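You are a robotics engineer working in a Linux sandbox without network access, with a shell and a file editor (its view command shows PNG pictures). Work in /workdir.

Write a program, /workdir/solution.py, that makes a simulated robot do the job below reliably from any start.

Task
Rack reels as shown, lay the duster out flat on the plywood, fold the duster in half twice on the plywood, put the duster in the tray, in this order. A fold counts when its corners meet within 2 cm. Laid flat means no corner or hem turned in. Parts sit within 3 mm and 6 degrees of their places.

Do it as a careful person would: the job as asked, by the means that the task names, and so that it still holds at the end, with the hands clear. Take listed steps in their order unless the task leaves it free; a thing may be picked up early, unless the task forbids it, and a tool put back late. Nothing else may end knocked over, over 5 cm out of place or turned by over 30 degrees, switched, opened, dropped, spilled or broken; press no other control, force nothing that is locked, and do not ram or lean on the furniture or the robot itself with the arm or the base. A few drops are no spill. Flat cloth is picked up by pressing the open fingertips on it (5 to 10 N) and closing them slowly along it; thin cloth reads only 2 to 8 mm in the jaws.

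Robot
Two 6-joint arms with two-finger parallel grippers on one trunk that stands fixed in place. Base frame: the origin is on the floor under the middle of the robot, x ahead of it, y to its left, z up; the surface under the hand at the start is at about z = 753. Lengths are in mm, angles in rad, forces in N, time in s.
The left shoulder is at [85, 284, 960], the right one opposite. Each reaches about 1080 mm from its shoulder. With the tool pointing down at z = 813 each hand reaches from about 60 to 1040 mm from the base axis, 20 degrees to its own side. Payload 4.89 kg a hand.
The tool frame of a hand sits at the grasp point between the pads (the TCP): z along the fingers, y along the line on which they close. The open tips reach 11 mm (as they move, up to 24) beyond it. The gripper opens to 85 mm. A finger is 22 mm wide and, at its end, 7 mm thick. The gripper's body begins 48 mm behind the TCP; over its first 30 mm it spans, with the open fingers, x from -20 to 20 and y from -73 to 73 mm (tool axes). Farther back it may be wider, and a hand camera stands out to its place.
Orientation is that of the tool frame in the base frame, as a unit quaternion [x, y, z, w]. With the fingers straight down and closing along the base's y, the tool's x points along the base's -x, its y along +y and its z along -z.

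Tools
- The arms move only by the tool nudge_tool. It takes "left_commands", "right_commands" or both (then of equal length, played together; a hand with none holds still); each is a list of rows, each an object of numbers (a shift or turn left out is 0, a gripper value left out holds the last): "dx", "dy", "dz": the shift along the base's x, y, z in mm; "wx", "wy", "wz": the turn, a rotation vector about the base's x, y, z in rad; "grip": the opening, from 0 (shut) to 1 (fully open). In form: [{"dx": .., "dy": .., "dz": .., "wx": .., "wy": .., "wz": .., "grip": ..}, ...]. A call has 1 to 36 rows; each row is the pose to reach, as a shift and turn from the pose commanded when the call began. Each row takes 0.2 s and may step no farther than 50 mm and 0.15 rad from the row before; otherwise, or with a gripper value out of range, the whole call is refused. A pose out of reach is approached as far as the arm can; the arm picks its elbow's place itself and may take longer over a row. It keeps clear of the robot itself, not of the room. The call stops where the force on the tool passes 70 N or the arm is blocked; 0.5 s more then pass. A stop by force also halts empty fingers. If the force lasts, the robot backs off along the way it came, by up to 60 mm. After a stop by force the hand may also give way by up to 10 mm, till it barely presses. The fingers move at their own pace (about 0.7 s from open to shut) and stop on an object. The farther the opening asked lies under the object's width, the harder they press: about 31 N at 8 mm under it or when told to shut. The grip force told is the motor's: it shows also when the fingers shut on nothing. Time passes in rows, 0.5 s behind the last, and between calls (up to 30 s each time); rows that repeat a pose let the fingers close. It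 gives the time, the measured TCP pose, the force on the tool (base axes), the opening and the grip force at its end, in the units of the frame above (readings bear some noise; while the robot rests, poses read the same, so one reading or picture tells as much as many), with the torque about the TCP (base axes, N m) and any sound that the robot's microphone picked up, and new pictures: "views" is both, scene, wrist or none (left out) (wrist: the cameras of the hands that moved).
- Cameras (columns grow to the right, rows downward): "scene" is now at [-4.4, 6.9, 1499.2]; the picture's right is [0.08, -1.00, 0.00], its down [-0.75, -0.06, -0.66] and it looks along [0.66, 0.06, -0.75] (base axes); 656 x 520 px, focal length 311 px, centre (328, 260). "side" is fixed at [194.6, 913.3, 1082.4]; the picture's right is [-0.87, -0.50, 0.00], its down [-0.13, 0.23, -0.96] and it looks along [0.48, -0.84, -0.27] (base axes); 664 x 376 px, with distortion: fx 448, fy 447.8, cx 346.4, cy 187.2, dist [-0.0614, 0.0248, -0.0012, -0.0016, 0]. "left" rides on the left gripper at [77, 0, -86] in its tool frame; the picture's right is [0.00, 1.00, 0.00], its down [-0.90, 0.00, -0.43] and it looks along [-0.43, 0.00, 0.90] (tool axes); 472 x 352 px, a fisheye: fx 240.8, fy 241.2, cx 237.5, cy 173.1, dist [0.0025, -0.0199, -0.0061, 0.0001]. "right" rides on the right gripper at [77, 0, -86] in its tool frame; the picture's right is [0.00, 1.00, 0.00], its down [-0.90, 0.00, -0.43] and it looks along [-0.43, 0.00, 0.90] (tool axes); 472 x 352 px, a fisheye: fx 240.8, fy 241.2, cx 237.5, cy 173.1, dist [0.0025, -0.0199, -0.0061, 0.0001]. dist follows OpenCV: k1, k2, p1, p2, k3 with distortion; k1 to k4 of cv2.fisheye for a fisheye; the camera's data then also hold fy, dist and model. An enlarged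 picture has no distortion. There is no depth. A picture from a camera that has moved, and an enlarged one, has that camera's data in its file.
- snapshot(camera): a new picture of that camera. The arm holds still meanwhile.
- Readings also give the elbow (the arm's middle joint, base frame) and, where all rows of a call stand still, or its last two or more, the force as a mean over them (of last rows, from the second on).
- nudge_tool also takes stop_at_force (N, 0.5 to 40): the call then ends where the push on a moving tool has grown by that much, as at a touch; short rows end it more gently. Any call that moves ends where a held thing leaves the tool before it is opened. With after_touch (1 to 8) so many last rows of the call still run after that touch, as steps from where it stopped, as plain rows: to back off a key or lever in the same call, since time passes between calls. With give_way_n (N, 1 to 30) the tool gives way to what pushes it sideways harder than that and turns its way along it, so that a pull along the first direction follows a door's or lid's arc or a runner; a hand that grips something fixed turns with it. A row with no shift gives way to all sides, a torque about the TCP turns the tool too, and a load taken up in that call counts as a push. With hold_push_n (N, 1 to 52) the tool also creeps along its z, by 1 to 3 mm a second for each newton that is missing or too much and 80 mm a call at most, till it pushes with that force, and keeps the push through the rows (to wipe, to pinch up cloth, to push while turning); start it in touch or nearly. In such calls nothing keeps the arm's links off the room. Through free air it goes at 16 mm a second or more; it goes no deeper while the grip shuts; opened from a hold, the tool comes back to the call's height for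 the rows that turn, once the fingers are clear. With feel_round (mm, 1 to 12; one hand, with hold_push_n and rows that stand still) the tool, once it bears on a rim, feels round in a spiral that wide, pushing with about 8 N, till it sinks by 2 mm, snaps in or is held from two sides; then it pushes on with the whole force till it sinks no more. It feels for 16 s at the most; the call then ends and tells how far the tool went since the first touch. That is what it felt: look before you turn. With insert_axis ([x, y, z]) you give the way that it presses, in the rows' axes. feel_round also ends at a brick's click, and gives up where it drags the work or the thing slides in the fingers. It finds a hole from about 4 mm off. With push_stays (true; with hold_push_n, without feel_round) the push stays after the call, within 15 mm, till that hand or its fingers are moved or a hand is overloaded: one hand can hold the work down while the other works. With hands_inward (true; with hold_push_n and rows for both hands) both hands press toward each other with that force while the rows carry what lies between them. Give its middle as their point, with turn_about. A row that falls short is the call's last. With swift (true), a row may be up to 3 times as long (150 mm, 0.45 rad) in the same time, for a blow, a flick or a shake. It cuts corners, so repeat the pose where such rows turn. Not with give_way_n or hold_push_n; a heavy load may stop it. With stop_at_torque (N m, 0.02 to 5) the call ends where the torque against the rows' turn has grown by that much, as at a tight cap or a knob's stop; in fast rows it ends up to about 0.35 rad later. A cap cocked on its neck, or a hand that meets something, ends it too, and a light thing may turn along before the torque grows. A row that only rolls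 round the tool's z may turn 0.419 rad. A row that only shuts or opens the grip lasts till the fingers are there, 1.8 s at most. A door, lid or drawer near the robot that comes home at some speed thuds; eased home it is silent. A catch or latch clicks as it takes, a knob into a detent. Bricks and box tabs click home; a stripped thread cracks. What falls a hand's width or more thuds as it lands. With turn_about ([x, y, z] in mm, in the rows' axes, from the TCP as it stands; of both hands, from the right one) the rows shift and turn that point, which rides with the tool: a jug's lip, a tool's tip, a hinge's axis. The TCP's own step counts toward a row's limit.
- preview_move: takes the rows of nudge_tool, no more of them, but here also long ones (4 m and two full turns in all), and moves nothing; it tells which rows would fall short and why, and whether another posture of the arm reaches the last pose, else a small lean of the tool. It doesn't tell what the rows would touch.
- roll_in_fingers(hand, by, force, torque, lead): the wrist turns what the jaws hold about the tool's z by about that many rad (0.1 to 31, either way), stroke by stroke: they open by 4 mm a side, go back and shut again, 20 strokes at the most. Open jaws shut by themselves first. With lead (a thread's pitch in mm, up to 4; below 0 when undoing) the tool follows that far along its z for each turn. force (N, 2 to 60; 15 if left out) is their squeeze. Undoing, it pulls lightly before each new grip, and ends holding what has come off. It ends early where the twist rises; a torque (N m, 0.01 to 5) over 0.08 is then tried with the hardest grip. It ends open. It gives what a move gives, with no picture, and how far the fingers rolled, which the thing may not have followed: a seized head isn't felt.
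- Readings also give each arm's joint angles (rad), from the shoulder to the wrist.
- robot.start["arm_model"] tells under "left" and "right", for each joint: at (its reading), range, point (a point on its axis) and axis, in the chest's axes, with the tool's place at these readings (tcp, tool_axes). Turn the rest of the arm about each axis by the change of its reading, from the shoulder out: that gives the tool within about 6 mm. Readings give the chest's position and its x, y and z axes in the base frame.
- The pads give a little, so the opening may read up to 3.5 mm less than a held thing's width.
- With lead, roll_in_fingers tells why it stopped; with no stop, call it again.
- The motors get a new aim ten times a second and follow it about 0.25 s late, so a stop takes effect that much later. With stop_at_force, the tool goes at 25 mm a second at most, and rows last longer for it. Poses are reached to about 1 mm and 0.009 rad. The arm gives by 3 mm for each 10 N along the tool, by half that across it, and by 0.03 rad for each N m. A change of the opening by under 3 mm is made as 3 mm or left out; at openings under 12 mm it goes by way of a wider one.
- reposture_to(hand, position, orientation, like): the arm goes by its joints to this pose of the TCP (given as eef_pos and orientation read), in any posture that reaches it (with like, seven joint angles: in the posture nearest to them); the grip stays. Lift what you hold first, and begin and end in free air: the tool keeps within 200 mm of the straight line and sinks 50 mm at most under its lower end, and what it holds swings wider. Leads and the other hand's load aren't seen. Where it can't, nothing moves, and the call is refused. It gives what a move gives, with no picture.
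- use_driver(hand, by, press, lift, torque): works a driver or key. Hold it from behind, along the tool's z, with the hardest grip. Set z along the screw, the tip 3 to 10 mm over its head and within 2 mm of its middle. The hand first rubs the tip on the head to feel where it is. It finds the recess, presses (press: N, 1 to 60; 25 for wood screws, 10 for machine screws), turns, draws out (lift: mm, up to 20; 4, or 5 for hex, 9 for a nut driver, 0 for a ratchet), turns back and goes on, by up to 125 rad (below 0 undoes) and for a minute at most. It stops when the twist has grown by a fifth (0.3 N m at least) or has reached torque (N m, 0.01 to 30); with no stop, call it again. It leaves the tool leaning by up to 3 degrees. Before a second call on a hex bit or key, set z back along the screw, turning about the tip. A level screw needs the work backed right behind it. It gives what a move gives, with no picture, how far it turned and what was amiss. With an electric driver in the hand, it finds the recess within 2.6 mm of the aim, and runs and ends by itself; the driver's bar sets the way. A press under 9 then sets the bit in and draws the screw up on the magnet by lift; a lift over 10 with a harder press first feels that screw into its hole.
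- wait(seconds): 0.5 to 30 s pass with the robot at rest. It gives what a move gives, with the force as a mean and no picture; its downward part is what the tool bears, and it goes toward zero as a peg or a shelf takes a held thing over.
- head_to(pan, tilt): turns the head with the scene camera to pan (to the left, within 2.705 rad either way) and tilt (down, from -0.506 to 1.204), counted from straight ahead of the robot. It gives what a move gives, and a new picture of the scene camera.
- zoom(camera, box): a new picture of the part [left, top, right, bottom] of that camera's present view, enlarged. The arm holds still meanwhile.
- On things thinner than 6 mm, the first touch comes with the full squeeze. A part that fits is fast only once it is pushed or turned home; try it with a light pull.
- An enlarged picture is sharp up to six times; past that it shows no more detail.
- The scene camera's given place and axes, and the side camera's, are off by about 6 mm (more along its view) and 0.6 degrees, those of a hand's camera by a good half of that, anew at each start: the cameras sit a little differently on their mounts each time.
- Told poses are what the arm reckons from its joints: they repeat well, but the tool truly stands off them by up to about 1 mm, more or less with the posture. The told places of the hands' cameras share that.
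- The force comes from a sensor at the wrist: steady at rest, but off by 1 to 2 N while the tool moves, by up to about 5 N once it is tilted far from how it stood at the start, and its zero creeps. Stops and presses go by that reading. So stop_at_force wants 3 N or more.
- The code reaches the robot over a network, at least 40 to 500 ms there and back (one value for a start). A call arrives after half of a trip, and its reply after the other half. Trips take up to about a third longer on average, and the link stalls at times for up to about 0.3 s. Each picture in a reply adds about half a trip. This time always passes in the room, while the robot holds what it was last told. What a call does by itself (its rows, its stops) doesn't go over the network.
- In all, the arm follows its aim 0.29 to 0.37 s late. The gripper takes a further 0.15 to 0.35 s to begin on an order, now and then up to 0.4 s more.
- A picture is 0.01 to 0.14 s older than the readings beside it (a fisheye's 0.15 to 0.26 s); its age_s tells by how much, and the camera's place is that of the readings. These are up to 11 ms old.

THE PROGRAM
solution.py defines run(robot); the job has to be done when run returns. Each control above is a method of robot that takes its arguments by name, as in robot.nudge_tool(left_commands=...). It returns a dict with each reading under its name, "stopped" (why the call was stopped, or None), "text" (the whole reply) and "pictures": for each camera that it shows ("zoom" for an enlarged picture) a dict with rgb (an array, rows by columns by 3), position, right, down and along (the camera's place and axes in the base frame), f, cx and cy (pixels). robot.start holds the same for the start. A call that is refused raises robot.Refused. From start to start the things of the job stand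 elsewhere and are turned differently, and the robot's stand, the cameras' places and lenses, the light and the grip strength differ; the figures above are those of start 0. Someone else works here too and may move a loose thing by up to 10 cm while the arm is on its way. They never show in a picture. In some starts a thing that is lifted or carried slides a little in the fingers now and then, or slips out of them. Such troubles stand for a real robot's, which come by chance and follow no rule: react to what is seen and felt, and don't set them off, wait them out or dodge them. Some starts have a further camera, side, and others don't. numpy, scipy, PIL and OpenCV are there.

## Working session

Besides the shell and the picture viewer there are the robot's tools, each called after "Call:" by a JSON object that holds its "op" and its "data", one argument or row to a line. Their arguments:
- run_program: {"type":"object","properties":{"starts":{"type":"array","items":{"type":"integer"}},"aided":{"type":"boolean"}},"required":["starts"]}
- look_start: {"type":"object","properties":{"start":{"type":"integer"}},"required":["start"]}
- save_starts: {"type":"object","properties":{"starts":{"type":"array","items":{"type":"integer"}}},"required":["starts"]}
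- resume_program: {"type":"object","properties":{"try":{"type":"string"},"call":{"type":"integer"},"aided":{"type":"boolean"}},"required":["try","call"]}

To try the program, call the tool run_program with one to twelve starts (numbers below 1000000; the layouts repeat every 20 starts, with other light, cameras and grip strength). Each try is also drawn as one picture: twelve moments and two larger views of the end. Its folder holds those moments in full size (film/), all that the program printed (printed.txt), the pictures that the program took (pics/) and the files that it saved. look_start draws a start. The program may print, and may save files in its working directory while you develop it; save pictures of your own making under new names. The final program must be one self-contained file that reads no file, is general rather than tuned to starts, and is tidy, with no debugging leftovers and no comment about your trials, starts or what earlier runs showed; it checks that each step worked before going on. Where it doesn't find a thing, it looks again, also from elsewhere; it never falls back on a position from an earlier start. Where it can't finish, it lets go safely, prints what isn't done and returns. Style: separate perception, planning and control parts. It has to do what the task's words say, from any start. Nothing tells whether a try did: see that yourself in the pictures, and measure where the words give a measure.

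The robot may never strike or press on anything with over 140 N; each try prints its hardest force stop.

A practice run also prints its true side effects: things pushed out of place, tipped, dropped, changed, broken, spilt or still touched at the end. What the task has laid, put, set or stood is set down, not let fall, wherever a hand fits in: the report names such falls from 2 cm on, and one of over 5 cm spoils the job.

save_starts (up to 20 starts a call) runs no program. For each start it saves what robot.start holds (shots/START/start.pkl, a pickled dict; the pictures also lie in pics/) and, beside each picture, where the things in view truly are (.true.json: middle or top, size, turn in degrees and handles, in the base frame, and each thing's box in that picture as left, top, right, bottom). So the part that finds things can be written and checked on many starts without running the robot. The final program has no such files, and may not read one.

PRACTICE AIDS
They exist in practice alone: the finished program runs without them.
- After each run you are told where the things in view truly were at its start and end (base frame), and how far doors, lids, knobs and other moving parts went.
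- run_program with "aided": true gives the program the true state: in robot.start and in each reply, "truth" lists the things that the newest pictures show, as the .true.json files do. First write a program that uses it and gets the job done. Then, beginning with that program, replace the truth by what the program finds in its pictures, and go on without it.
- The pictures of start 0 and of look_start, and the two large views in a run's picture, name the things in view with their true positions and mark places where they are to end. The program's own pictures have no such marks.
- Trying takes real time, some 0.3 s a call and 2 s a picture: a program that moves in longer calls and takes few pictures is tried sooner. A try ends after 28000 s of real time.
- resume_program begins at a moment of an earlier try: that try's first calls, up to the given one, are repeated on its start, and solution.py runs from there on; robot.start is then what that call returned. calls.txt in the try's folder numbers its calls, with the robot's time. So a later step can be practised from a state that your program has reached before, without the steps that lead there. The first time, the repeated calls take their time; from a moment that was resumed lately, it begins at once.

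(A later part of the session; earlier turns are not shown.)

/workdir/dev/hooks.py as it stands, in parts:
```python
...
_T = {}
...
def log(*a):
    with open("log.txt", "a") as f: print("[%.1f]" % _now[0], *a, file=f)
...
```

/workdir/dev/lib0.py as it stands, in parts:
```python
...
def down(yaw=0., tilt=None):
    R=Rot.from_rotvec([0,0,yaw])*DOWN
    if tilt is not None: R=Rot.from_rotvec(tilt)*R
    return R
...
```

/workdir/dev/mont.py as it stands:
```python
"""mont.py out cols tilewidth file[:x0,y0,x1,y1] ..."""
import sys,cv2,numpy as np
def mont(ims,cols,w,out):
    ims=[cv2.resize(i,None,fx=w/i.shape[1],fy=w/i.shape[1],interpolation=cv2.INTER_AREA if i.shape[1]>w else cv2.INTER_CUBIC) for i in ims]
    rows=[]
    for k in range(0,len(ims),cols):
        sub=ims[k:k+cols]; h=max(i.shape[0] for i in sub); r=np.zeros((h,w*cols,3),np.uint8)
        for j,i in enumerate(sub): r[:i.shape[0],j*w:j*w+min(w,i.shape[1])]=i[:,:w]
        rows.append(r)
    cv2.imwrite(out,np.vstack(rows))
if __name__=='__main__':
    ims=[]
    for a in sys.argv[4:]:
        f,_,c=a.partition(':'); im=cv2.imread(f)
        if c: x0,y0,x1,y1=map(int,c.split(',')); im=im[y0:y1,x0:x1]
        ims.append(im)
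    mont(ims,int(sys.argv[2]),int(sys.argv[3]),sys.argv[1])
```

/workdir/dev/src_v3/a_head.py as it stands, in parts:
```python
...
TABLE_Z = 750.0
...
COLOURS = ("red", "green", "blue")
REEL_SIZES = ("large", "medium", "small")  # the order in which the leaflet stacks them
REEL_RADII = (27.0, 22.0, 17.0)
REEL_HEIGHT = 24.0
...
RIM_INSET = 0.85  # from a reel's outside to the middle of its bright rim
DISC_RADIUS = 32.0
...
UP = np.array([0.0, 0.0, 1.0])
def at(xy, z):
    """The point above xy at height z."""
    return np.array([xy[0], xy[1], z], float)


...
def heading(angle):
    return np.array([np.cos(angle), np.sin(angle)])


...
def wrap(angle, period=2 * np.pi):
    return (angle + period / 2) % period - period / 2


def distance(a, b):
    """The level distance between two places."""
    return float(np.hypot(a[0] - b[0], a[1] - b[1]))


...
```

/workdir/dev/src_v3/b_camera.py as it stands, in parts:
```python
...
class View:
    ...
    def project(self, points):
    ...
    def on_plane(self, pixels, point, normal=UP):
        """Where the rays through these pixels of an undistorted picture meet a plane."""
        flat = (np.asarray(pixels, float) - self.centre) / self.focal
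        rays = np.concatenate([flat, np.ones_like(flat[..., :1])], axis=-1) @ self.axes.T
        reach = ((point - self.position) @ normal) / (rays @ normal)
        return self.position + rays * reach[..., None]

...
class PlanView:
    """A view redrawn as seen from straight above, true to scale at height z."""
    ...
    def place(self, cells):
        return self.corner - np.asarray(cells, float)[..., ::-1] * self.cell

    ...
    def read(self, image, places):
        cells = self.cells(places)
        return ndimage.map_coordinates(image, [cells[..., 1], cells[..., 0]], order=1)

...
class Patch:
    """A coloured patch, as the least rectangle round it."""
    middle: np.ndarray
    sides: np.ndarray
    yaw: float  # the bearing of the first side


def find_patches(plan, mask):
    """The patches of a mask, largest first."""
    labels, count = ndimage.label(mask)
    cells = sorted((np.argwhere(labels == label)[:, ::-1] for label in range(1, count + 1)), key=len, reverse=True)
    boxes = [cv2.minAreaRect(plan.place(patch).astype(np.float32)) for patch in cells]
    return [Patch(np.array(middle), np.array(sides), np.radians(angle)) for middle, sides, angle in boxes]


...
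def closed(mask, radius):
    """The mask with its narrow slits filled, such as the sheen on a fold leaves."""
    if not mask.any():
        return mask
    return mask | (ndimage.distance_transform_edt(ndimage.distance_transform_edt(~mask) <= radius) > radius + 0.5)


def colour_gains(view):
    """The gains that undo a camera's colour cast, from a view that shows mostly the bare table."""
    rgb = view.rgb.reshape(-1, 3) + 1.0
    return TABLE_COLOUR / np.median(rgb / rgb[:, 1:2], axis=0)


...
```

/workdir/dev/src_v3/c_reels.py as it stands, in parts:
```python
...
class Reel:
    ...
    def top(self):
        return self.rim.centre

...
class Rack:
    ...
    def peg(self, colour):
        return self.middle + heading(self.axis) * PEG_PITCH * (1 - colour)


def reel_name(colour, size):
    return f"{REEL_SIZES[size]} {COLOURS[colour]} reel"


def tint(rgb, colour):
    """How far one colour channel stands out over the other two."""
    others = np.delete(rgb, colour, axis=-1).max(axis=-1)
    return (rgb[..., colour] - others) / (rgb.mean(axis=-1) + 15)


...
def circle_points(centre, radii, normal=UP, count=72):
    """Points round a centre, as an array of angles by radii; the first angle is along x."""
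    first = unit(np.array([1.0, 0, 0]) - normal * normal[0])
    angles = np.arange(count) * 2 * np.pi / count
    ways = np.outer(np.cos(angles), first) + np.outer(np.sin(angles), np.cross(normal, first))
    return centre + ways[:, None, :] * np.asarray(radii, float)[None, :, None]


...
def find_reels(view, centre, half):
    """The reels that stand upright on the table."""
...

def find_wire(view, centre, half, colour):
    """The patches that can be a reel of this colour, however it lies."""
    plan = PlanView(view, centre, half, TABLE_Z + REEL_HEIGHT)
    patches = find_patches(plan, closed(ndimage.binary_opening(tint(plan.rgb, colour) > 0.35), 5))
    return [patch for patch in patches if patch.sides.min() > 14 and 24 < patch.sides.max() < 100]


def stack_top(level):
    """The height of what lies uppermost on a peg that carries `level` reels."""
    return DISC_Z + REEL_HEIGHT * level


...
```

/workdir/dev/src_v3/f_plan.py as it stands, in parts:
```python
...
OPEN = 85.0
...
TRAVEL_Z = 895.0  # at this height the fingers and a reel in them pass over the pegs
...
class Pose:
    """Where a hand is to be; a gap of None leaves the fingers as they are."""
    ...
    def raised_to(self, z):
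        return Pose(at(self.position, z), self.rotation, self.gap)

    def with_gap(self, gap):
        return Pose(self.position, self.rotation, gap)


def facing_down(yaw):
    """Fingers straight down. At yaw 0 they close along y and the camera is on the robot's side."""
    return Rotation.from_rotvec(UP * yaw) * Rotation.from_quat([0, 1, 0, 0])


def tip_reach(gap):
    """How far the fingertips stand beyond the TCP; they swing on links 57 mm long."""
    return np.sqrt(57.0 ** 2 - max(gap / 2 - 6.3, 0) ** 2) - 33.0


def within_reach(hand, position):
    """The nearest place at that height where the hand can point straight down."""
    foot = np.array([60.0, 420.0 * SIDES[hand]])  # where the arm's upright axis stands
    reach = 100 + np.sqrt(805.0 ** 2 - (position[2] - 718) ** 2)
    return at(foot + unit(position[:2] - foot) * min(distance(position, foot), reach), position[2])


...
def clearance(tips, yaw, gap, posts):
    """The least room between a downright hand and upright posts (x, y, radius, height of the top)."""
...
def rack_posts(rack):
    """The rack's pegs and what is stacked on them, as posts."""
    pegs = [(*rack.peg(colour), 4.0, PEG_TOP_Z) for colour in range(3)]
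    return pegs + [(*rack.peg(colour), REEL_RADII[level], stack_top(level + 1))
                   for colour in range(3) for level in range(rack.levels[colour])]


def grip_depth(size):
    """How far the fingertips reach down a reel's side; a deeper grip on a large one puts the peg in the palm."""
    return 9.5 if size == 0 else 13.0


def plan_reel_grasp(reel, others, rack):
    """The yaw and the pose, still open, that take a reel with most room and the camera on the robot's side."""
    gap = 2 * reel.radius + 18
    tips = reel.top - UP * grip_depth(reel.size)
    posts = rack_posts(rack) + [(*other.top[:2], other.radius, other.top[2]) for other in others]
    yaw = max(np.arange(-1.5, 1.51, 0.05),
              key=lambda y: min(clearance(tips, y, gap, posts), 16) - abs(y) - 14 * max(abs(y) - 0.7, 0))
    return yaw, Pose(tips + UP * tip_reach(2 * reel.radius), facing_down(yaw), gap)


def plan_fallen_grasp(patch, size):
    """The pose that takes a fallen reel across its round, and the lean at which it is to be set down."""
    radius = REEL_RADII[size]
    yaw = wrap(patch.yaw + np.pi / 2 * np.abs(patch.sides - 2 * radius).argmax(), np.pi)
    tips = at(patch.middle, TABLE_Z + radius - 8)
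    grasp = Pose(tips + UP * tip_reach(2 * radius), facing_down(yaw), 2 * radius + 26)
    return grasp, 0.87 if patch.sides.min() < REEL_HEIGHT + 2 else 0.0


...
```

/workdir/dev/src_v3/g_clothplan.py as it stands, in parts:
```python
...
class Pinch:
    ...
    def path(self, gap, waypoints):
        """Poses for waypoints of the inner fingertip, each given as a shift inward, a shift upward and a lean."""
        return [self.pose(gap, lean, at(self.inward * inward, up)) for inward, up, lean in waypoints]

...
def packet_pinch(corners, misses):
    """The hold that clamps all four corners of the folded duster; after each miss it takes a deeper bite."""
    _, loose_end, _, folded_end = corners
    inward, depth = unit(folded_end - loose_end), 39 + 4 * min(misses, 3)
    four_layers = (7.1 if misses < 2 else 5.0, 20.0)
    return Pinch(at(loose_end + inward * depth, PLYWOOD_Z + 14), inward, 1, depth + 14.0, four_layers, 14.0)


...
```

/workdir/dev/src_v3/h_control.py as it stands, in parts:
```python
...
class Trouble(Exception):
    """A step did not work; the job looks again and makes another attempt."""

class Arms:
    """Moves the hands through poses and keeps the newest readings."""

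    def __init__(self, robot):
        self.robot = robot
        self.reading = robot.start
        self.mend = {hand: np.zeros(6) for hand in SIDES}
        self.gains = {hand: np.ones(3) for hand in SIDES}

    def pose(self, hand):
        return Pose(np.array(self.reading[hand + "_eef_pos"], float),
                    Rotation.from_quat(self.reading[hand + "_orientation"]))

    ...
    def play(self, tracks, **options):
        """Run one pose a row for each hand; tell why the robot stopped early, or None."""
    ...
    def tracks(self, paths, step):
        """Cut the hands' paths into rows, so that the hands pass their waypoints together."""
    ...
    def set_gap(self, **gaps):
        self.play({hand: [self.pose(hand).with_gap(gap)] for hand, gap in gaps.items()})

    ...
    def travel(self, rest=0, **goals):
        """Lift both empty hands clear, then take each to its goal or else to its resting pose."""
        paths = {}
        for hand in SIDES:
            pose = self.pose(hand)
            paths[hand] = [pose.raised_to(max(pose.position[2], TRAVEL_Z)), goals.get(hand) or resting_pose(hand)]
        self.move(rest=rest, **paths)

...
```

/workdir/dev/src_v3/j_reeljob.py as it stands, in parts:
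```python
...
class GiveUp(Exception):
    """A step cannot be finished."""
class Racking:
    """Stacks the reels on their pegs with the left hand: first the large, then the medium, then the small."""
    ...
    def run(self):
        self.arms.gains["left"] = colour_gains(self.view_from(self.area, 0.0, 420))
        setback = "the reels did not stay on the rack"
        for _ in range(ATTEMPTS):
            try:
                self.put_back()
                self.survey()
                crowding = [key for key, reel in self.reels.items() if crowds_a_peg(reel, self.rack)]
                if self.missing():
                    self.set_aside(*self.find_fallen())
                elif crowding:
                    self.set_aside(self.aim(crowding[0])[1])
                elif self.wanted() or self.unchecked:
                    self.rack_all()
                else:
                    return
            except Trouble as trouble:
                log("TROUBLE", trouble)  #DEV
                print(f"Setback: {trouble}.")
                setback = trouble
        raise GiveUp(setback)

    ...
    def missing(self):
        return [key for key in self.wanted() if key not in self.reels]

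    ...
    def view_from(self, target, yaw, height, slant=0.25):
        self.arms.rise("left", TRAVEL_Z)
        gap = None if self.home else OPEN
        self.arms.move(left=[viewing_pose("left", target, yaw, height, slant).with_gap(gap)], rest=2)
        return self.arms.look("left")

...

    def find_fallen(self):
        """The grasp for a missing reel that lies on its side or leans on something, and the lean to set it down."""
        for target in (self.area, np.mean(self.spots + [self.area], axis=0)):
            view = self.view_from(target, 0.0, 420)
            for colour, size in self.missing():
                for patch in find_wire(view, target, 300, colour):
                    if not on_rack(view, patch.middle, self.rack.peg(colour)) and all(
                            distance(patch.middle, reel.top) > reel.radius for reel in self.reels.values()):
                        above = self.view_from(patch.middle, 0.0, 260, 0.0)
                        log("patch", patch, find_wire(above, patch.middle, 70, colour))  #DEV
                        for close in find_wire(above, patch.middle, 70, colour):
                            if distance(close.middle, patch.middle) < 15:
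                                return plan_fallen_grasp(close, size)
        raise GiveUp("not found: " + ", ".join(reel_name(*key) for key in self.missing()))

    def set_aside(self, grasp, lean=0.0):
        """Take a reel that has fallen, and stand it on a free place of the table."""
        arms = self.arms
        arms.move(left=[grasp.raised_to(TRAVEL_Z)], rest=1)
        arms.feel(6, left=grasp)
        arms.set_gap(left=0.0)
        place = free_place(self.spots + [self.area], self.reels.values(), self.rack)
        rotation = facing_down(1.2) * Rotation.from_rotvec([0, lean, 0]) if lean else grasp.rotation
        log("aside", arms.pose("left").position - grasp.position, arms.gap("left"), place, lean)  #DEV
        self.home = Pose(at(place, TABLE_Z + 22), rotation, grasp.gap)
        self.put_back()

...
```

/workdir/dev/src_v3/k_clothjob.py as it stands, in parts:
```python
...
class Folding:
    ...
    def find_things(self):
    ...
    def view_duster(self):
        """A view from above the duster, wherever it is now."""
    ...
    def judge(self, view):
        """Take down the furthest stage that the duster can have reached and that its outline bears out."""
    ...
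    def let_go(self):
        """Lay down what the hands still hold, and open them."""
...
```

View /workdir/dev/o.png

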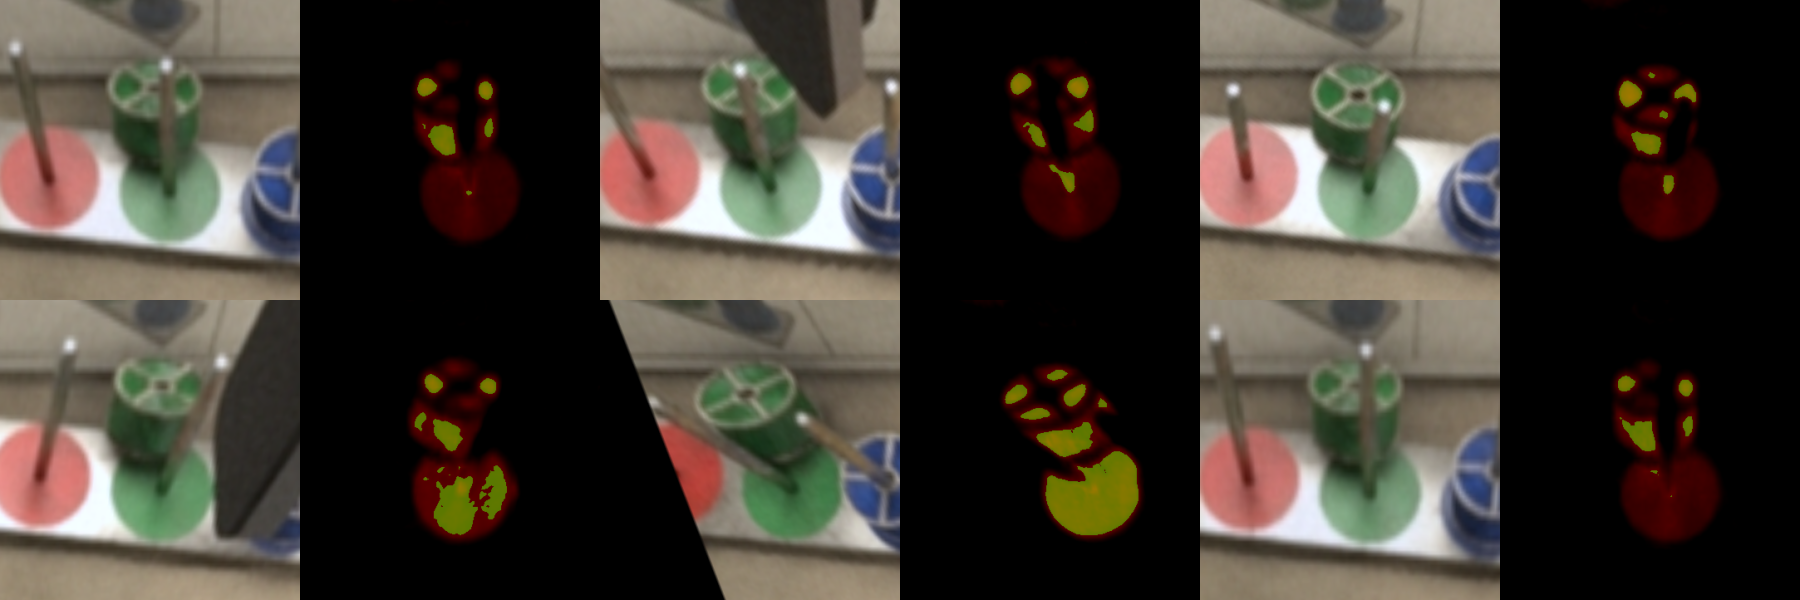

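```bash
cd /workdir; python3 - <<'E'
import re
def sub(f,a,b):
    s=open(f).read(); assert s.count(a)==1,(f,a,s.count(a)); open(f,'w').write(s.replace(a,b))
sub('src/a_head.py','''REEL_SIZES = (''','''WIRE_TINTS = (0.45, 0.15, 0.2)  # how far the wire of each colour stands out at the least
REEL_SIZES = (''')
sub('src/b_camera.py','''    yaw: float  # the bearing of the first side
''','''    yaw: float  # the bearing of the first side
    centre: np.ndarray  # of the least circle round it, which stays true if a side is hidden
''')
sub('src/b_camera.py','''    boxes = [cv2.minAreaRect(plan.place(patch).astype(np.float32)) for patch in cells]
    return [Patch(np.array(middle), np.array(sides), np.radians(angle)) for middle, sides, angle in boxes]
''','''    patches = []
    for places in (plan.place(patch).astype(np.float32) for patch in cells):
        (middle, sides, angle), (centre, _) = cv2.minAreaRect(places), cv2.minEnclosingCircle(places)
        patches.append(Patch(np.array(middle), np.array(sides), np.radians(angle), np.array(centre)))
    return patches
''')
sub('src/c_reels.py','''def find_wire(view, centre, half, colour):
    """The patches that can be a reel of this colour, however it lies."""
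    plan = PlanView(view, centre, half, TABLE_Z + REEL_HEIGHT)
    patches = find_patches(plan, closed(ndimage.binary_opening(tint(plan.rgb, colour) > 0.35), 5))
''','''def find_wire(view, centre, half, colour, known):
    """The patches that can be a reel of this colour, however it lies; the known posts are left out."""
    plan = PlanView(view, centre, half, TABLE_Z + REEL_HEIGHT)
    mask = (tint(plan.rgb, colour) > WIRE_TINTS[colour]).astype(np.uint8)
    for *place, radius, top in known:
        ends = np.concatenate([circle_points(at(place, z), [radius + 3])
                               for z in (max(top - REEL_HEIGHT, TABLE_Z), top)])
        cells = plan.cells(view.on_plane(view.project(ends), UP * (TABLE_Z + REEL_HEIGHT)))
        cv2.fillConvexPoly(mask, cv2.convexHull(cells.round().astype(np.int32)), 0)
    patches = find_patches(plan, closed(ndimage.binary_opening(mask), 6))
''')
sub('src/f_plan.py','''def grip_depth(size):''','''def reel_posts(reels):
    return [(*reel.top[:2], reel.radius, reel.top[2]) for reel in reels]


def grip_depth(size):''')
sub('src/f_plan.py','''[(*other.top[:2], other.radius, other.top[2]) for other in others]''','''reel_posts(others)''')
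sub('src/f_plan.py','''def plan_fallen_grasp(patch, size):
    """The pose that takes a fallen reel across its round, and the lean at which it is to be set down."""
    radius = REEL_RADII[size]
    yaw = wrap(patch.yaw + np.pi / 2 * np.abs(patch.sides - 2 * radius).argmax(), np.pi)
    tips = at(patch.middle, TABLE_Z + radius - 8)
    grasp = Pose(tips + UP * tip_reach(2 * radius), facing_down(yaw), 2 * radius + 26)
''','''def plan_fallen_grasp(patch, size, others, rack):
    """The pose that takes a fallen reel, across its round if there is room, and the lean to set it down at."""
    radius = REEL_RADII[size]
    gap = 2 * radius + 24
    tips = at(patch.centre, TABLE_Z + radius - 8)
    posts = rack_posts(rack) + reel_posts(others)
    across = patch.yaw + np.pi / 2 * np.abs(patch.sides - 2 * (radius - RIM_INSET)).argmax()
    yaw = max(np.arange(-1.55, 1.56, 0.05),
              key=lambda y: min(clearance(tips, y, gap, posts), 8) - 5 * abs(wrap(y - across, np.pi)))
    grasp = Pose(tips + UP * tip_reach(2 * radius), facing_down(yaw), gap)
''')
s=open('src/j_reeljob.py').read()
i=s.index('    def find_fallen(self):'); j=s.index('    def set_aside(')
s=s[:i]+'''    def known_wire(self, colour):
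        """What has this colour and is accounted for, as posts."""
        radii = (DISC_RADIUS, *REEL_RADII)[:self.rack.levels[colour] + 1]
        return ([(*self.rack.peg(colour), radius, stack_top(level)) for level, radius in enumerate(radii)]
                + reel_posts(reel for reel in self.reels.values() if reel.colour == colour))

    def find_fallen(self):
        """The grasp for a missing reel that lies on its side or leans on something, and the lean to set it down."""
        for target, yaw in itertools.product((self.rack.middle, np.mean(self.spots + [self.area], axis=0)), (0.0, 0.7)):
            view = self.view_from(target, yaw, 400, 0.1)
            for colour, size in self.missing():
                known = self.known_wire(colour)
                for patch in find_wire(view, target, 300, colour, known):
                    above = self.view_from(patch.centre, 0.0, 280, 0.1)
                    log("patch", patch, find_wire(above, patch.centre, 70, colour, known), _T.get(reel_name(colour, size)))  #DEV
                    for close in find_wire(above, patch.centre, 70, colour, known):
                        if distance(close.centre, patch.centre) < 15:
                            return plan_fallen_grasp(close, size, self.reels.values(), self.rack)
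        raise GiveUp("not found: " + ", ".join(reel_name(*key) for key in self.missing()))

'''+s[j:]
open('src/j_reeljob.py','w').write(s)
sub('src/g_clothplan.py','(7.1 if misses','(7.35 if misses')
E
cat dev/x_drop.py dev/x_reels.py; sed -n 1,30p src/k_clothjob.py; cat src/z_run.py
```

```text
def _dev(robot):
    arms = Arms(robot)
    arms.travel(left=arms.pose("left"))
    r = Racking(arms); r.survey(); r.calibrate_camera()
    rng = np.random.default_rng(int(abs(r.area[0]) * 10))
    for key in r.wanted():
        try:
            r.survey_soft = True
            reel, yaw = r.pick(key)
        except (Trouble, KeyError) as t:
            log("skip", key, t); continue
        facing = wrap(yaw + r.rack.axis - reel.spokes, np.pi / 2)
        hover = Pose(at(r.rack.peg(reel.colour) + heading(facing) * 20, TRAVEL_Z + 10), facing_down(facing))
        tr = arms.tracks({"left": [arms.pose("left").raised_to(TRAVEL_Z), hover]}, 40)["left"]
        k = int(rng.integers(1, max(len(tr) - 2, 2)))
        tr = tr[:k] + [p.with_gap(2 * reel.radius + 6) for p in tr[k:]] + [tr[-1].with_gap(OPEN)] * 6
        arms.play({"left": tr}); r.home = None
        v = r.view_from(r.area, 0, 420)
        t = _T.get(reel_name(*key))
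        log("dropped", reel_name(*key), "row", k, "of", len(tr) - 6, "went", np.array(t["centre"]) - reel.top + UP * 12, "tilt", t["tilt"], "call", robot.n)
        r.reels = {}; r.note_reels(v, r.area, 400)
def _dev(robot):
    arms = Arms(robot)
    arms.travel(left=arms.pose("left"))
    Racking(arms).run()
    log("END", [(n.split()[0][0] + n.split()[1][0], t["centre"][2], round(np.degrees(wrap(np.radians(t["yaw"] - _T["reel rack"]["yaw"]), np.pi / 2)))) for n, t in _T.items() if n.endswith(" reel")])
# ======================================================================================
# The job: spreading, folding and stowing the duster
# ======================================================================================

class Folding:
    """Takes the duster from a heap to the tray, and judges by its outline how far each step got."""

    def __init__(self, arms, rack):
        self.arms, self.rack = arms, rack
        self.stage = HEAP
        self.outline = self.place = self.board = self.tray = None
        self.spreads = 0
        self.misses = 0  # attempts in a row in which the fingers took no hold

    def run(self):
        self.find_things()
        for _ in range(ATTEMPTS):
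            try:
                (self.spread, self.fold_first, self.fold_second, self.stow)[self.stage]()
            except Trouble as trouble:
                log("TROUBLE", trouble)  #DEV
                print(f"Setback: {trouble}.")
                self.let_go()
            self.judge(self.view_duster())
            if self.stage == STOWED:
                return
        raise GiveUp("the duster did not take the shape asked for")

    def view_from(self, hand, target, height, slant=0.25, box=WIDE_BOX):
        self.arms.travel(rest=2, **{hand: viewing_pose(hand, target, 0.0, height, slant).with_gap(OPEN)})
# ======================================================================================
# The job as a whole
# ======================================================================================

STEPS = ("rack the reels", "lay the duster out flat", "fold it once", "fold it again", "put it in the tray")


def attempt(action):
    """Do one step of clearing up; if it fails, the next one is still tried."""
    try:
        action()
    except Trouble as trouble:
        print(f"While clearing up: {trouble}.")


def run(robot):
    arms = Arms(robot)
    racking, folding = Racking(arms), None
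    try:
        arms.travel(left=arms.pose("left"))
        racking.run()
        folding = Folding(arms, racking.rack)
        folding.run()
        print("The reels are racked, and the duster lies folded in the tray.")
    except (GiveUp, Trouble, robot.Refused) as reason:
        print(f"Not done: {', '.join(STEPS[folding.stage + 1 if folding else 0:])} ({reason}).")
        attempt(folding.let_go if folding else racking.put_back)
    attempt(arms.travel)
```

```bash
cd /workdir; python3 - <<'E'
def sub(f,a,b):
    s=open(f).read(); assert s.count(a)==1,(f,a,s.count(a)); open(f,'w').write(s.replace(a,b))
sub('src/h_control.py','''class Arms:''','''def persist(action):
    """Do something that can be repeated without harm, in up to three attempts."""
    for _ in range(2):
        try:
            return action()
        except Trouble as trouble:
            print(f"Setback: {trouble}.")
    return action()


class Arms:''')
sub('src/k_clothjob.py','''        self.find_things()
        for''','''        persist(self.find_things)
        for''')
sub('src/k_clothjob.py','''                self.let_go()
            self.judge(self.view_duster())''','''                persist(self.let_go)
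            self.judge(persist(self.view_duster))''')
sub('src/j_reeljob.py','''colour_gains(self.view_from(self.area, 0.0, 420))''','''colour_gains(persist(lambda: self.view_from(self.area, 0.0, 420)))''')
sub('src/z_run.py','''        action()
''','''        persist(action)
''')
sub('src/z_run.py','''        arms.travel(left=arms.pose("left"))
''','''        persist(lambda: arms.travel(left=arms.pose("left")))
''')
E
cat > dev/x_5018.py <<'E'
def _dev(robot):
    arms = Arms(robot)
    r = Racking(arms); r.area = np.array([620.0, 330.0])
    arms.set_gap(left=OPEN)
    r.run()
    log("END", [(n.split()[0][0] + n.split()[1][0], t["centre"][2], round(np.degrees(wrap(np.radians(t["yaw"] - _T["reel rack"]["yaw"]), np.pi / 2)))) for n, t in _T.items() if n.endswith(" reel")])
E
dev/build.sh x_5018.py
```

```text
1638 solution.py
```

Call:
{"op": "resume_program", "data": {
  "try": "052_start5018",
  "call": 33,
  "aided": true
}}

```text
start 5018: the program ran to its end; ended at 373 s after 152 calls; force stops 0; side effects: none; picture: runs/056_start5018/film.png
truly, at the start (base frame, mm): reel rack middle [784.0, 310.0, 795.0], turned -97.0 degrees; large red reel middle [597.0, 285.0, 762.0], turned -98.0 degrees; large green reel middle [684.0, 222.0, 762.0], turned -94.0 degrees; large blue reel middle [682.0, 379.0, 762.0], turned 51.0 degrees; medium red reel middle [515.0, 208.0, 762.0], turned -160.0 degrees; medium green reel middle [573.0, 384.0, 762.0], turned -75.0 degrees; medium blue reel middle [499.0, 295.0, 762.0], turned -135.0 degrees; small red reel middle [461.0, 414.0, 762.0], turned -177.0 degrees; small green reel middle [431.0, 301.0, 762.0], turned -174.0 degrees; small blue reel middle [429.0, 217.0, 762.0], turned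 140.0 degrees; duster middle [651.0, -37.0, 771.0], its own corners [[628.0, 6.0, 756.0], [593.0, -92.0, 756.0], [674.0, -173.0, 756.0], [709.0, 91.0, 757.0]], 37% lying open; plywood top [605.0, -60.0, 753.0], turned -90.0 degrees; tray top [528.0, -402.0, 754.0], turned -90.0 degrees; tray middle [528.0, -402.0, 765.0], turned -90.0 degrees; shard middle [758.0, -426.0, 757.0], turned 147.0 degrees; shard middle [733.0, -466.0, 754.0], turned 168.0 degrees
truly, at the end (base frame, mm): reel rack middle [784.0, 310.0, 795.0], turned -97.0 degrees; large red reel middle [793.0, 385.0, 771.0], turned -97.0 degrees; large green reel middle [784.0, 310.0, 771.0], turned -6.0 degrees; large blue reel middle [776.0, 234.0, 771.0], turned 84.0 degrees; medium red reel middle [793.0, 385.0, 795.0], turned 173.0 degrees; medium green reel middle [784.0, 310.0, 795.0], turned -97.0 degrees; medium blue reel middle [776.0, 234.0, 795.0], turned -97.0 degrees; small red reel middle [793.0, 385.0, 819.0], turned 173.0 degrees; small green reel middle [784.0, 310.0, 819.0], turned 174.0 degrees; small blue reel middle [776.0, 235.0, 819.0], turned 173.0 degrees; duster middle [651.0, -37.0, 771.0], its own corners [[628.0, 6.0, 756.0], [593.0, -92.0, 756.0], [674.0, -173.0, 756.0], [709.0, 91.0, 757.0]], 37% lying open; plywood top [605.0, -60.0, 753.0], turned -90.0 degrees; tray top [528.0, -402.0, 754.0], turned -90.0 degrees; leaflet middle [956.0, 213.0, 883.0], turned -91.0 degrees; tray middle [528.0, -402.0, 765.0], turned -90.0 degrees; plug middle [666.0, -545.0, 768.0], turned 67.0 degrees
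Setback: a move was cut short: stopped in row 6 (left hand): the held thing left the tool; the commanded pose is now the measured one.
```

```bash
cd /workdir; grep -v "survey\|held\|thread\|seated" runs/056_start5018/log.txt | cut -c1-520; grep -h -o '{[^{}]*leaflet[^{}]*}' runs/056_start5018/truths.jsonl | head -1; Z=($(ls runs/056_start5018/pics/*zoom.png)); python3 dev/mont.py dev/o.png 4 450 ${Z[@]:8:8}
```

```text
[131.9] patch Patch(middle=array([1069.5,  367.8]), sides=array([52., 34.]), yaw=np.float64(1.5707963267948966), centre=array([1070. ,  367.8])) [Patch(middle=array([1062.5,  322.8]), sides=array([45., 50.]), yaw=np.float64(0.0), centre=array([1063.5,  319. ]))] {'name': 'large green reel', 'centre': [824.0, 318.0, 770.0], 'size': [54.0, 54.0, 24.0], 'yaw': -48.0, 'tilt': 160, 'foot_top_z': [746.0, 795.0]}
[133.8] patch Patch(middle=array([832.3, 317.3]), sides=array([38.9, 50.7]), yaw=np.float64(0.29849894604293187), centre=array([825.3, 315.8])) [Patch(middle=array([832.4, 317.8]), sides=array([39.1, 50.6]), yaw=np.float64(0.2621198160125564), centre=array([825.5, 316.8]))] {'name': 'large green reel', 'centre': [824.0, 318.0, 770.0], 'size': [54.0, 54.0, 24.0], 'yaw': -48.0, 'tilt': 160, 'foot_top_z': [746.0, 795.0]}
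[142.7] aside [0.6 0.3 0.3] 52.5 [505.3 360.1] 0.0
[174.4] mend [ 1.   0.1 -0.8] [2.4 2.5 0.2] 32 Rack(middle=array([787.2, 308.2]), axis=1.4624398438601376, levels=[0, 0, 1])
[182.9] pick large green reel [502.1 361.3 774. ] err [-1.9  1.3] yaw -0.75
[205.1] pick large red reel [597.3 285.4 774. ] err [0.3 0.4] yaw 0.00
[225.6] pick large red reel [598.3 286.7 774. ] err [0.3 0.7] yaw 0.00
[247.9] pick medium blue reel [499.1 295.8 774. ] err [0.1 0.8] yaw -0.40
[268.9] pick medium green reel [573.5 384.6 774. ] err [0.5 0.6] yaw 0.00
[290.5] pick medium red reel [515.2 208.9 774. ] err [0.2 0.9] yaw 0.00
[312.4] pick small blue reel [429.1 218.  774. ] err [0.1 1. ] yaw 0.00
[333.0] pick small green reel [430.8 301.5 774. ] err [-0.2  0.5] yaw 0.00
[353.5] pick small red reel [461.2 414.5 774. ] err [0.2 0.5] yaw 0.00
[372.4] END [('lr', 771.0, 0), ('lg', 771.0, 1), ('lb', 771.0, 1), ('mr', 795.0, 0), ('mg', 795.0, 0), ('mb', 795.0, 0), ('sr', 819.0, 0), ('sg', 819.0, 1), ('sb', 819.0, 0)]
{"name": "leaflet", "centre": [956.0, 213.0, 883.0], "size": [420.0, 193.0, 265.0], "yaw": -91.0, "tilt": 0, "foot_top_z": [750.0, 1015.0]}
```

View /workdir/dev/o.png

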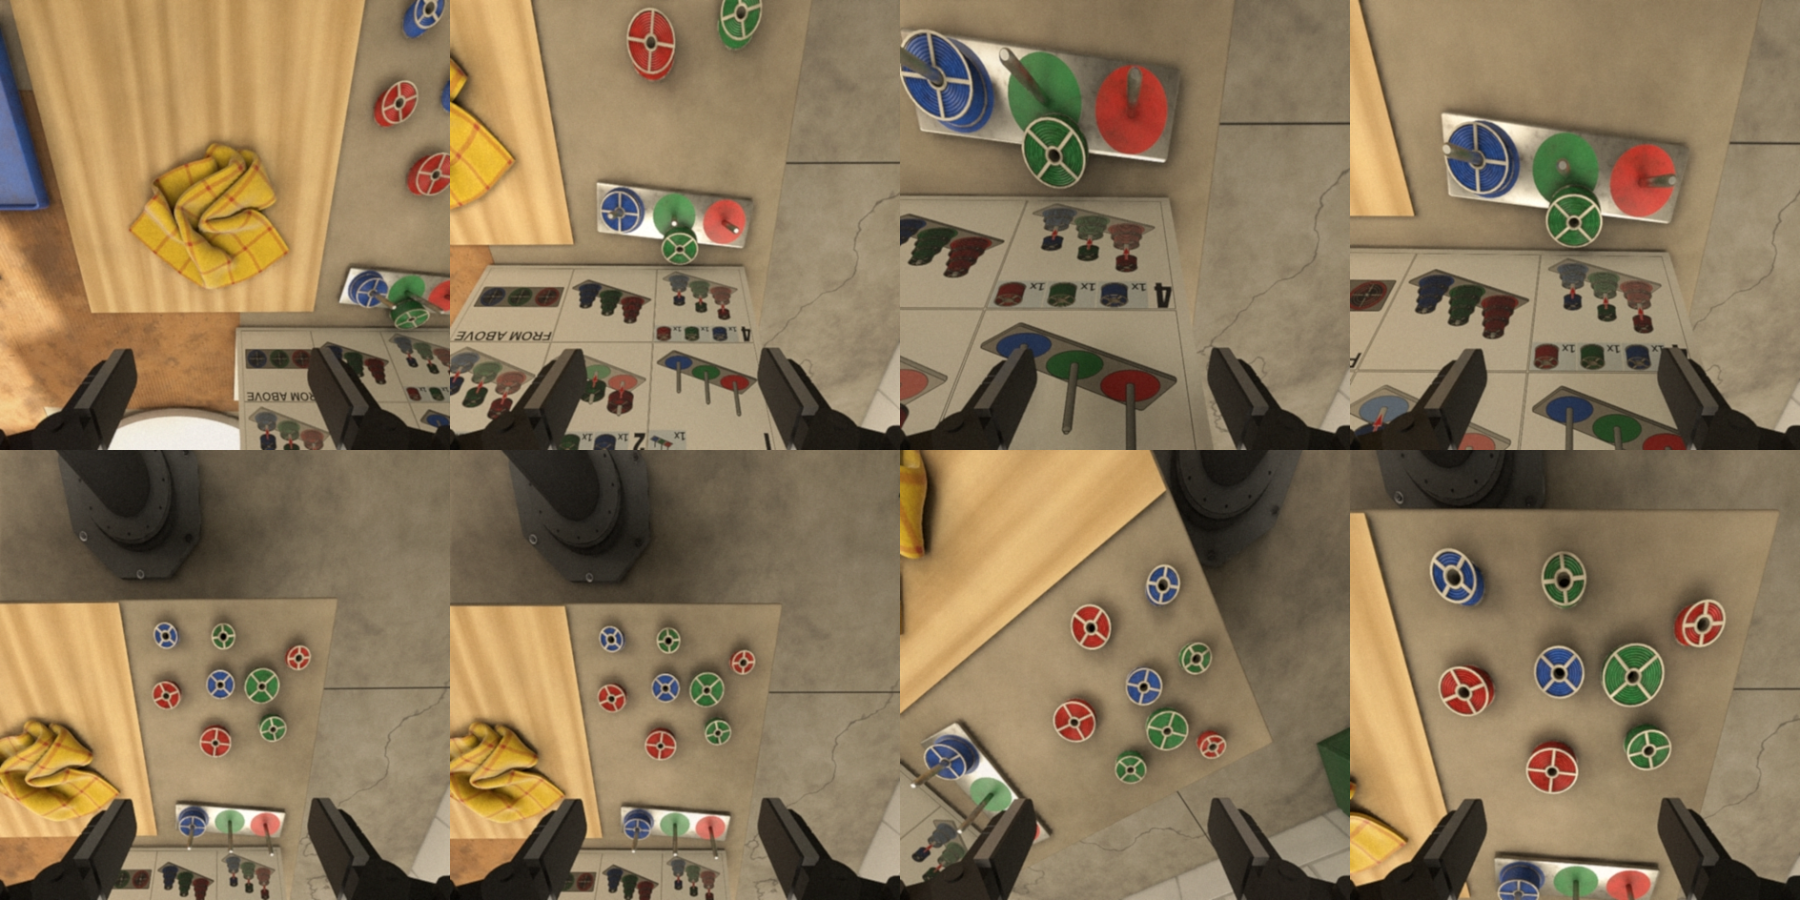

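```bash
cd /workdir; cat > dev/t17.py <<'E'
import sys; sys.path.insert(0,'/workdir/dev')
from t12 import *
Z=sorted(glob.glob('runs/056_start5018/pics/*zoom.png'))
g=S.colour_gains(view(Z[0]))
for k,f in enumerate(Z[9:12]):
    v=view(f); v.rgb=v.rgb*g
    pl=S.PlanView(v,[880,310],260,774)
    ims=[np.clip(pl.rgb,0,255)]
    out=np.zeros_like(pl.rgb)
    for c in range(3):
        t=S.tint(pl.rgb,c); m=S.closed(ndimage.binary_opening(t>S.WIRE_TINTS[c]),6); out[...,c]=m*np.clip(t*300,60,255)
        lab,n=ndimage.label(m)
        for i in range(1,n+1):
            q=lab==i
            if q.sum()>250: print(k,c,pl.place(ndimage.center_of_mass(q)[::-1]).round(),q.sum(),'tint %.2f'%np.percentile(t[q],70),'level %.0f'%np.median(pl.rgb[q][:,c]))
    cv2.imwrite(f'/tmp/w{k}.png',np.vstack([ims[0],out]).astype(np.uint8)[...,::-1])
E
python3 dev/t17.py; python3 dev/mont.py dev/o.png 3 500 /tmp/w0.png /tmp/w1.png /tmp/w2.png
```

```text
0 0 [1109.  201.] 2127 tint 0.55 level 136
0 0 [1094.  426.] 1643 tint 1.02 level 108
0 0 [926. 235.] 820 tint 0.56 level 65
0 0 [791. 380.] 2847 tint 0.80 level 197
0 0 [625. 284.] 382 tint 0.92 level 153
0 1 [1111.  138.] 252 tint 0.23 level 52
0 1 [1069.  368.] 1378 tint 0.49 level 72
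0 1 [1066.  159.] 816 tint 0.20 level 112
0 1 [913. 198.] 516 tint 0.17 level 47
0 1 [799. 311.] 4350 tint 0.42 level 129
0 2 [1045.  315.] 1123 tint 0.45 level 86
0 2 [776. 236.] 2293 tint 0.57 level 132
1 0 [1098.  384.] 3488 tint 1.02 level 83
1 0 [1094.   87.] 1317 tint 0.55 level 133
1 0 [960. 250.] 410 tint 0.68 level 72
1 0 [915. 212.] 856 tint 0.55 level 61
1 0 [798. 383.] 2847 tint 1.05 level 152
1 1 [1062.  312.] 2567 tint 0.51 level 58
1 1 [958. 309.] 289 tint 0.28 level 48
1 1 [904. 179.] 587 tint 0.19 level 45
1 1 [804. 314.] 4131 tint 0.48 level 93
1 2 [1030.  252.] 1519 tint 0.46 level 80
1 2 [782. 238.] 2875 tint 0.56 level 119
2 0 [993. 282.] 725 tint 0.64 level 79
2 0 [929. 228.] 1153 tint 0.54 level 63
2 0 [794. 379.] 2768 tint 0.95 level 176
2 1 [1122.  382.] 2626 tint 0.51 level 66
2 1 [986. 340.] 341 tint 0.29 level 49
2 1 [915. 192.] 803 tint 0.18 level 47
2 1 [801. 312.] 4287 tint 0.50 level 105
2 2 [1088.  311.] 2568 tint 0.46 level 81
2 2 [986. 396.] 285 tint 0.29 level 54
2 2 [904. 153.] 330 tint 0.23 level 53
2 2 [778. 237.] 2704 tint 0.55 level 115
```

View /workdir/dev/o.png

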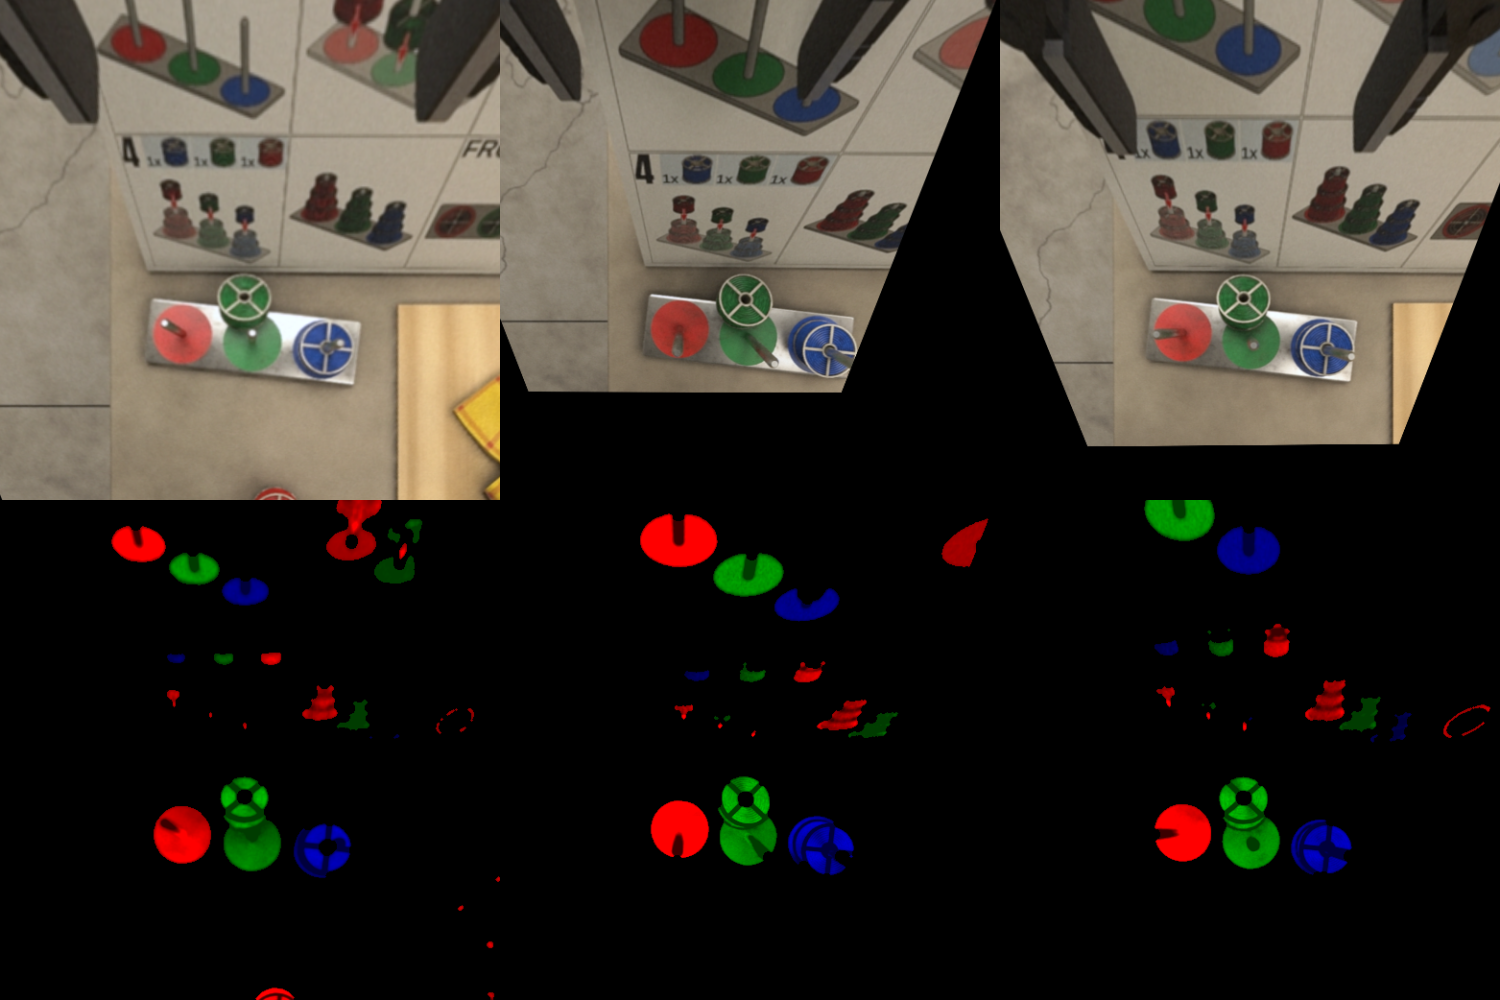

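```bash
cd /workdir; python3 - <<'E'
def sub(f,a,b):
    s=open(f).read(); assert s.count(a)==1,(f,a,s.count(a)); open(f,'w').write(s.replace(a,b))
sub('src/c_reels.py','''    mask = (tint(plan.rgb, colour) > WIRE_TINTS[colour]).astype(np.uint8)
''','''    level = tint(plan.rgb, colour) / WIRE_TINTS[colour]
''')
sub('src/c_reels.py','''        cv2.fillConvexPoly(mask, cv2.convexHull(cells.round().astype(np.int32)), 0)
    patches = find_patches(plan, closed(ndimage.binary_opening(mask), 6))
''','''        cv2.fillConvexPoly(level, cv2.convexHull(cells.round().astype(np.int32)), 0)
    mask = closed(ndimage.binary_opening(level > 1), 6)
    vivid = ndimage.binary_opening(level > VIVID)  # the reels printed on the leaflet are duller
    patches = find_patches(plan, ndimage.binary_propagation(vivid, mask=mask))
''')
sub('src/a_head.py','''REEL_SIZES = (''','''VIVID = 1.8
REEL_SIZES = (''')
E
dev/build.sh final; cat > dev/t18.py <<'E'
import sys; sys.path.insert(0,'/workdir/dev')
from t12 import *
R={};F={}
for d in sorted(glob.glob('runs/04[89]_*')+glob.glob('runs/05[12]_*')):
    Z=sorted(glob.glob(d+'/pics/*zoom.png'))
    g=S.colour_gains(view(Z[0]))
    v=view(Z[2]); v.rgb=v.rgb*g
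    c=v.position[:2]+[100,0]
    reels=S.find_reels(v,c,330)
    pl=S.PlanView(v,c,330,774)
    for col in range(3):
        lev=S.tint(pl.rgb,col)/S.WIRE_TINTS[col]
        top=ndimage.grey_opening(lev,footprint=ndimage.generate_binary_structure(2,1))
        for r in reels:
            if r.colour==col and S.distance(r.top,v.position)<220:
                x,y=pl.cells(r.top).astype(int); R.setdefault((col,r.size),[]).append(top[y-17:y+17,x-17:x+17].max())
for k in sorted(R): print(k,len(R[k]),np.percentile(R[k],[0,5,50,100]))
Z=sorted(glob.glob('runs/056_start5018/pics/*zoom.png')); g=S.colour_gains(view(Z[0]))
for f in Z[9:12]:
    v=view(f); v.rgb=v.rgb*g; pl=S.PlanView(v,[925,200],55,774)
    print([round(float(ndimage.grey_opening(S.tint(pl.rgb,c)/S.WIRE_TINTS[c],footprint=ndimage.generate_binary_structure(2,1)).max()),2) for c in range(3)])
E
python3 dev/t18.py
```

```text
1547 solution.py
(0, 0) 37 [2.57 2.61 2.71 2.93]
(0, 1) 36 [2.66 2.72 2.84 2.99]
(0, 2) 34 [1.82 2.12 2.59 2.75]
(1, 0) 34 [3.84 3.93 4.09 4.24]
(1, 1) 37 [3.5  3.66 3.91 4.11]
(1, 2) 34 [2.6  2.66 3.5  3.87]
(2, 0) 36 [3.06 3.08 3.2  3.36]
(2, 1) 32 [3.03 3.05 3.18 3.37]
(2, 2) 37 [2.   2.67 2.98 3.21]
[1.48, 1.6, 1.13]
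[1.74, 1.91, 0.96]
[1.73, 2.11, 1.39]
```

```bash
cd /workdir; python3 - <<'E'
def sub(f,a,b):
    s=open(f).read(); assert s.count(a)==1,(f,a,s.count(a)); open(f,'w').write(s.replace(a,b))
sub('src/a_head.py','''VIVID = 1.8
''','')
sub('src/a_head.py','''(0.45, 0.15, 0.2)  # how far the wire of each colour stands out at the least''','''(0.9, 0.36, 0.4)  # how far wire of each colour stands out where it is most vivid, at the least''')
sub('src/c_reels.py','''level > 1), 6)''','''level > 0.45), 6)''')
sub('src/c_reels.py','''level > VIVID)''','''level > 1)''')
sub('src/j_reeljob.py','''                for patch in find_wire(view, target, 300, colour, known):
''','''                for patch in find_wire(view, target, 300, colour, known):
                    if distance(within_reach("left", at(patch.centre, TRAVEL_Z)), patch.centre) > 1:
                        continue
''')
E
cat > dev/x_slip.py <<'E'
def _dev(robot):
    """Drop reels on purpose late in the carry, as a slip would; the normal loop has to recover."""
    arms = Arms(robot)
    arms.travel(left=arms.pose("left"))
    r = Racking(arms)
    rng = np.random.default_rng(int(abs(robot.start["right_eef_pos"][0] * 77 + robot.start["pictures"]["left"]["rgb"].sum() % 1000)))
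    todo = {(int(rng.integers(3)), s) for s in range(3)} | {(int(rng.integers(3)), int(rng.integers(3)))}
    real = r.place
    def place(reel, yaw):
        key = (reel.colour, reel.size)
        if key not in todo: return real(reel, yaw)
        todo.remove(key)
        facing = wrap(yaw + r.rack.axis - reel.spokes, np.pi / 2)
        hover = Pose(at(r.rack.peg(reel.colour) + heading(facing) * 20, TRAVEL_Z + 10), facing_down(facing))
        tr = arms.tracks({"left": [arms.pose("left").raised_to(TRAVEL_Z), hover]}, 40)["left"] + [hover] * 3
        k = int(rng.integers(max(len(tr) - 7, 1), len(tr)))
        arms.play({"left": tr[:k] + [p.with_gap(2 * reel.radius + 6) for p in tr[k:]] + [hover.with_gap(2 * reel.radius + 6)] * 6})
        r.view_from(r.rack.middle, 0, 400, 0.1)
        t = _T.get(reel_name(*key))
        log("DROP", reel_name(*key), k - len(tr), "off peg", np.array(t["centre"]) - at(r.rack.peg(reel.colour), 762), "tilt", t["tilt"], "call", robot.n)
        raise Trouble("test drop")
    r.place = place
    try: r.run()
    except GiveUp as g: log("GIVEUP", g, robot.n)
    log("END", [(n.split()[0][0] + n.split()[1][0], t["centre"][2], round(np.degrees(wrap(np.radians(t["yaw"] - _T["reel rack"]["yaw"]), np.pi / 2)))) for n, t in _T.items() if n.endswith(" reel")])
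print = lambda *a, _p=print, **k: _p(*a, **k) if k.get("file") else None
E
dev/build.sh x_slip.py
```

```text
1662 solution.py
```

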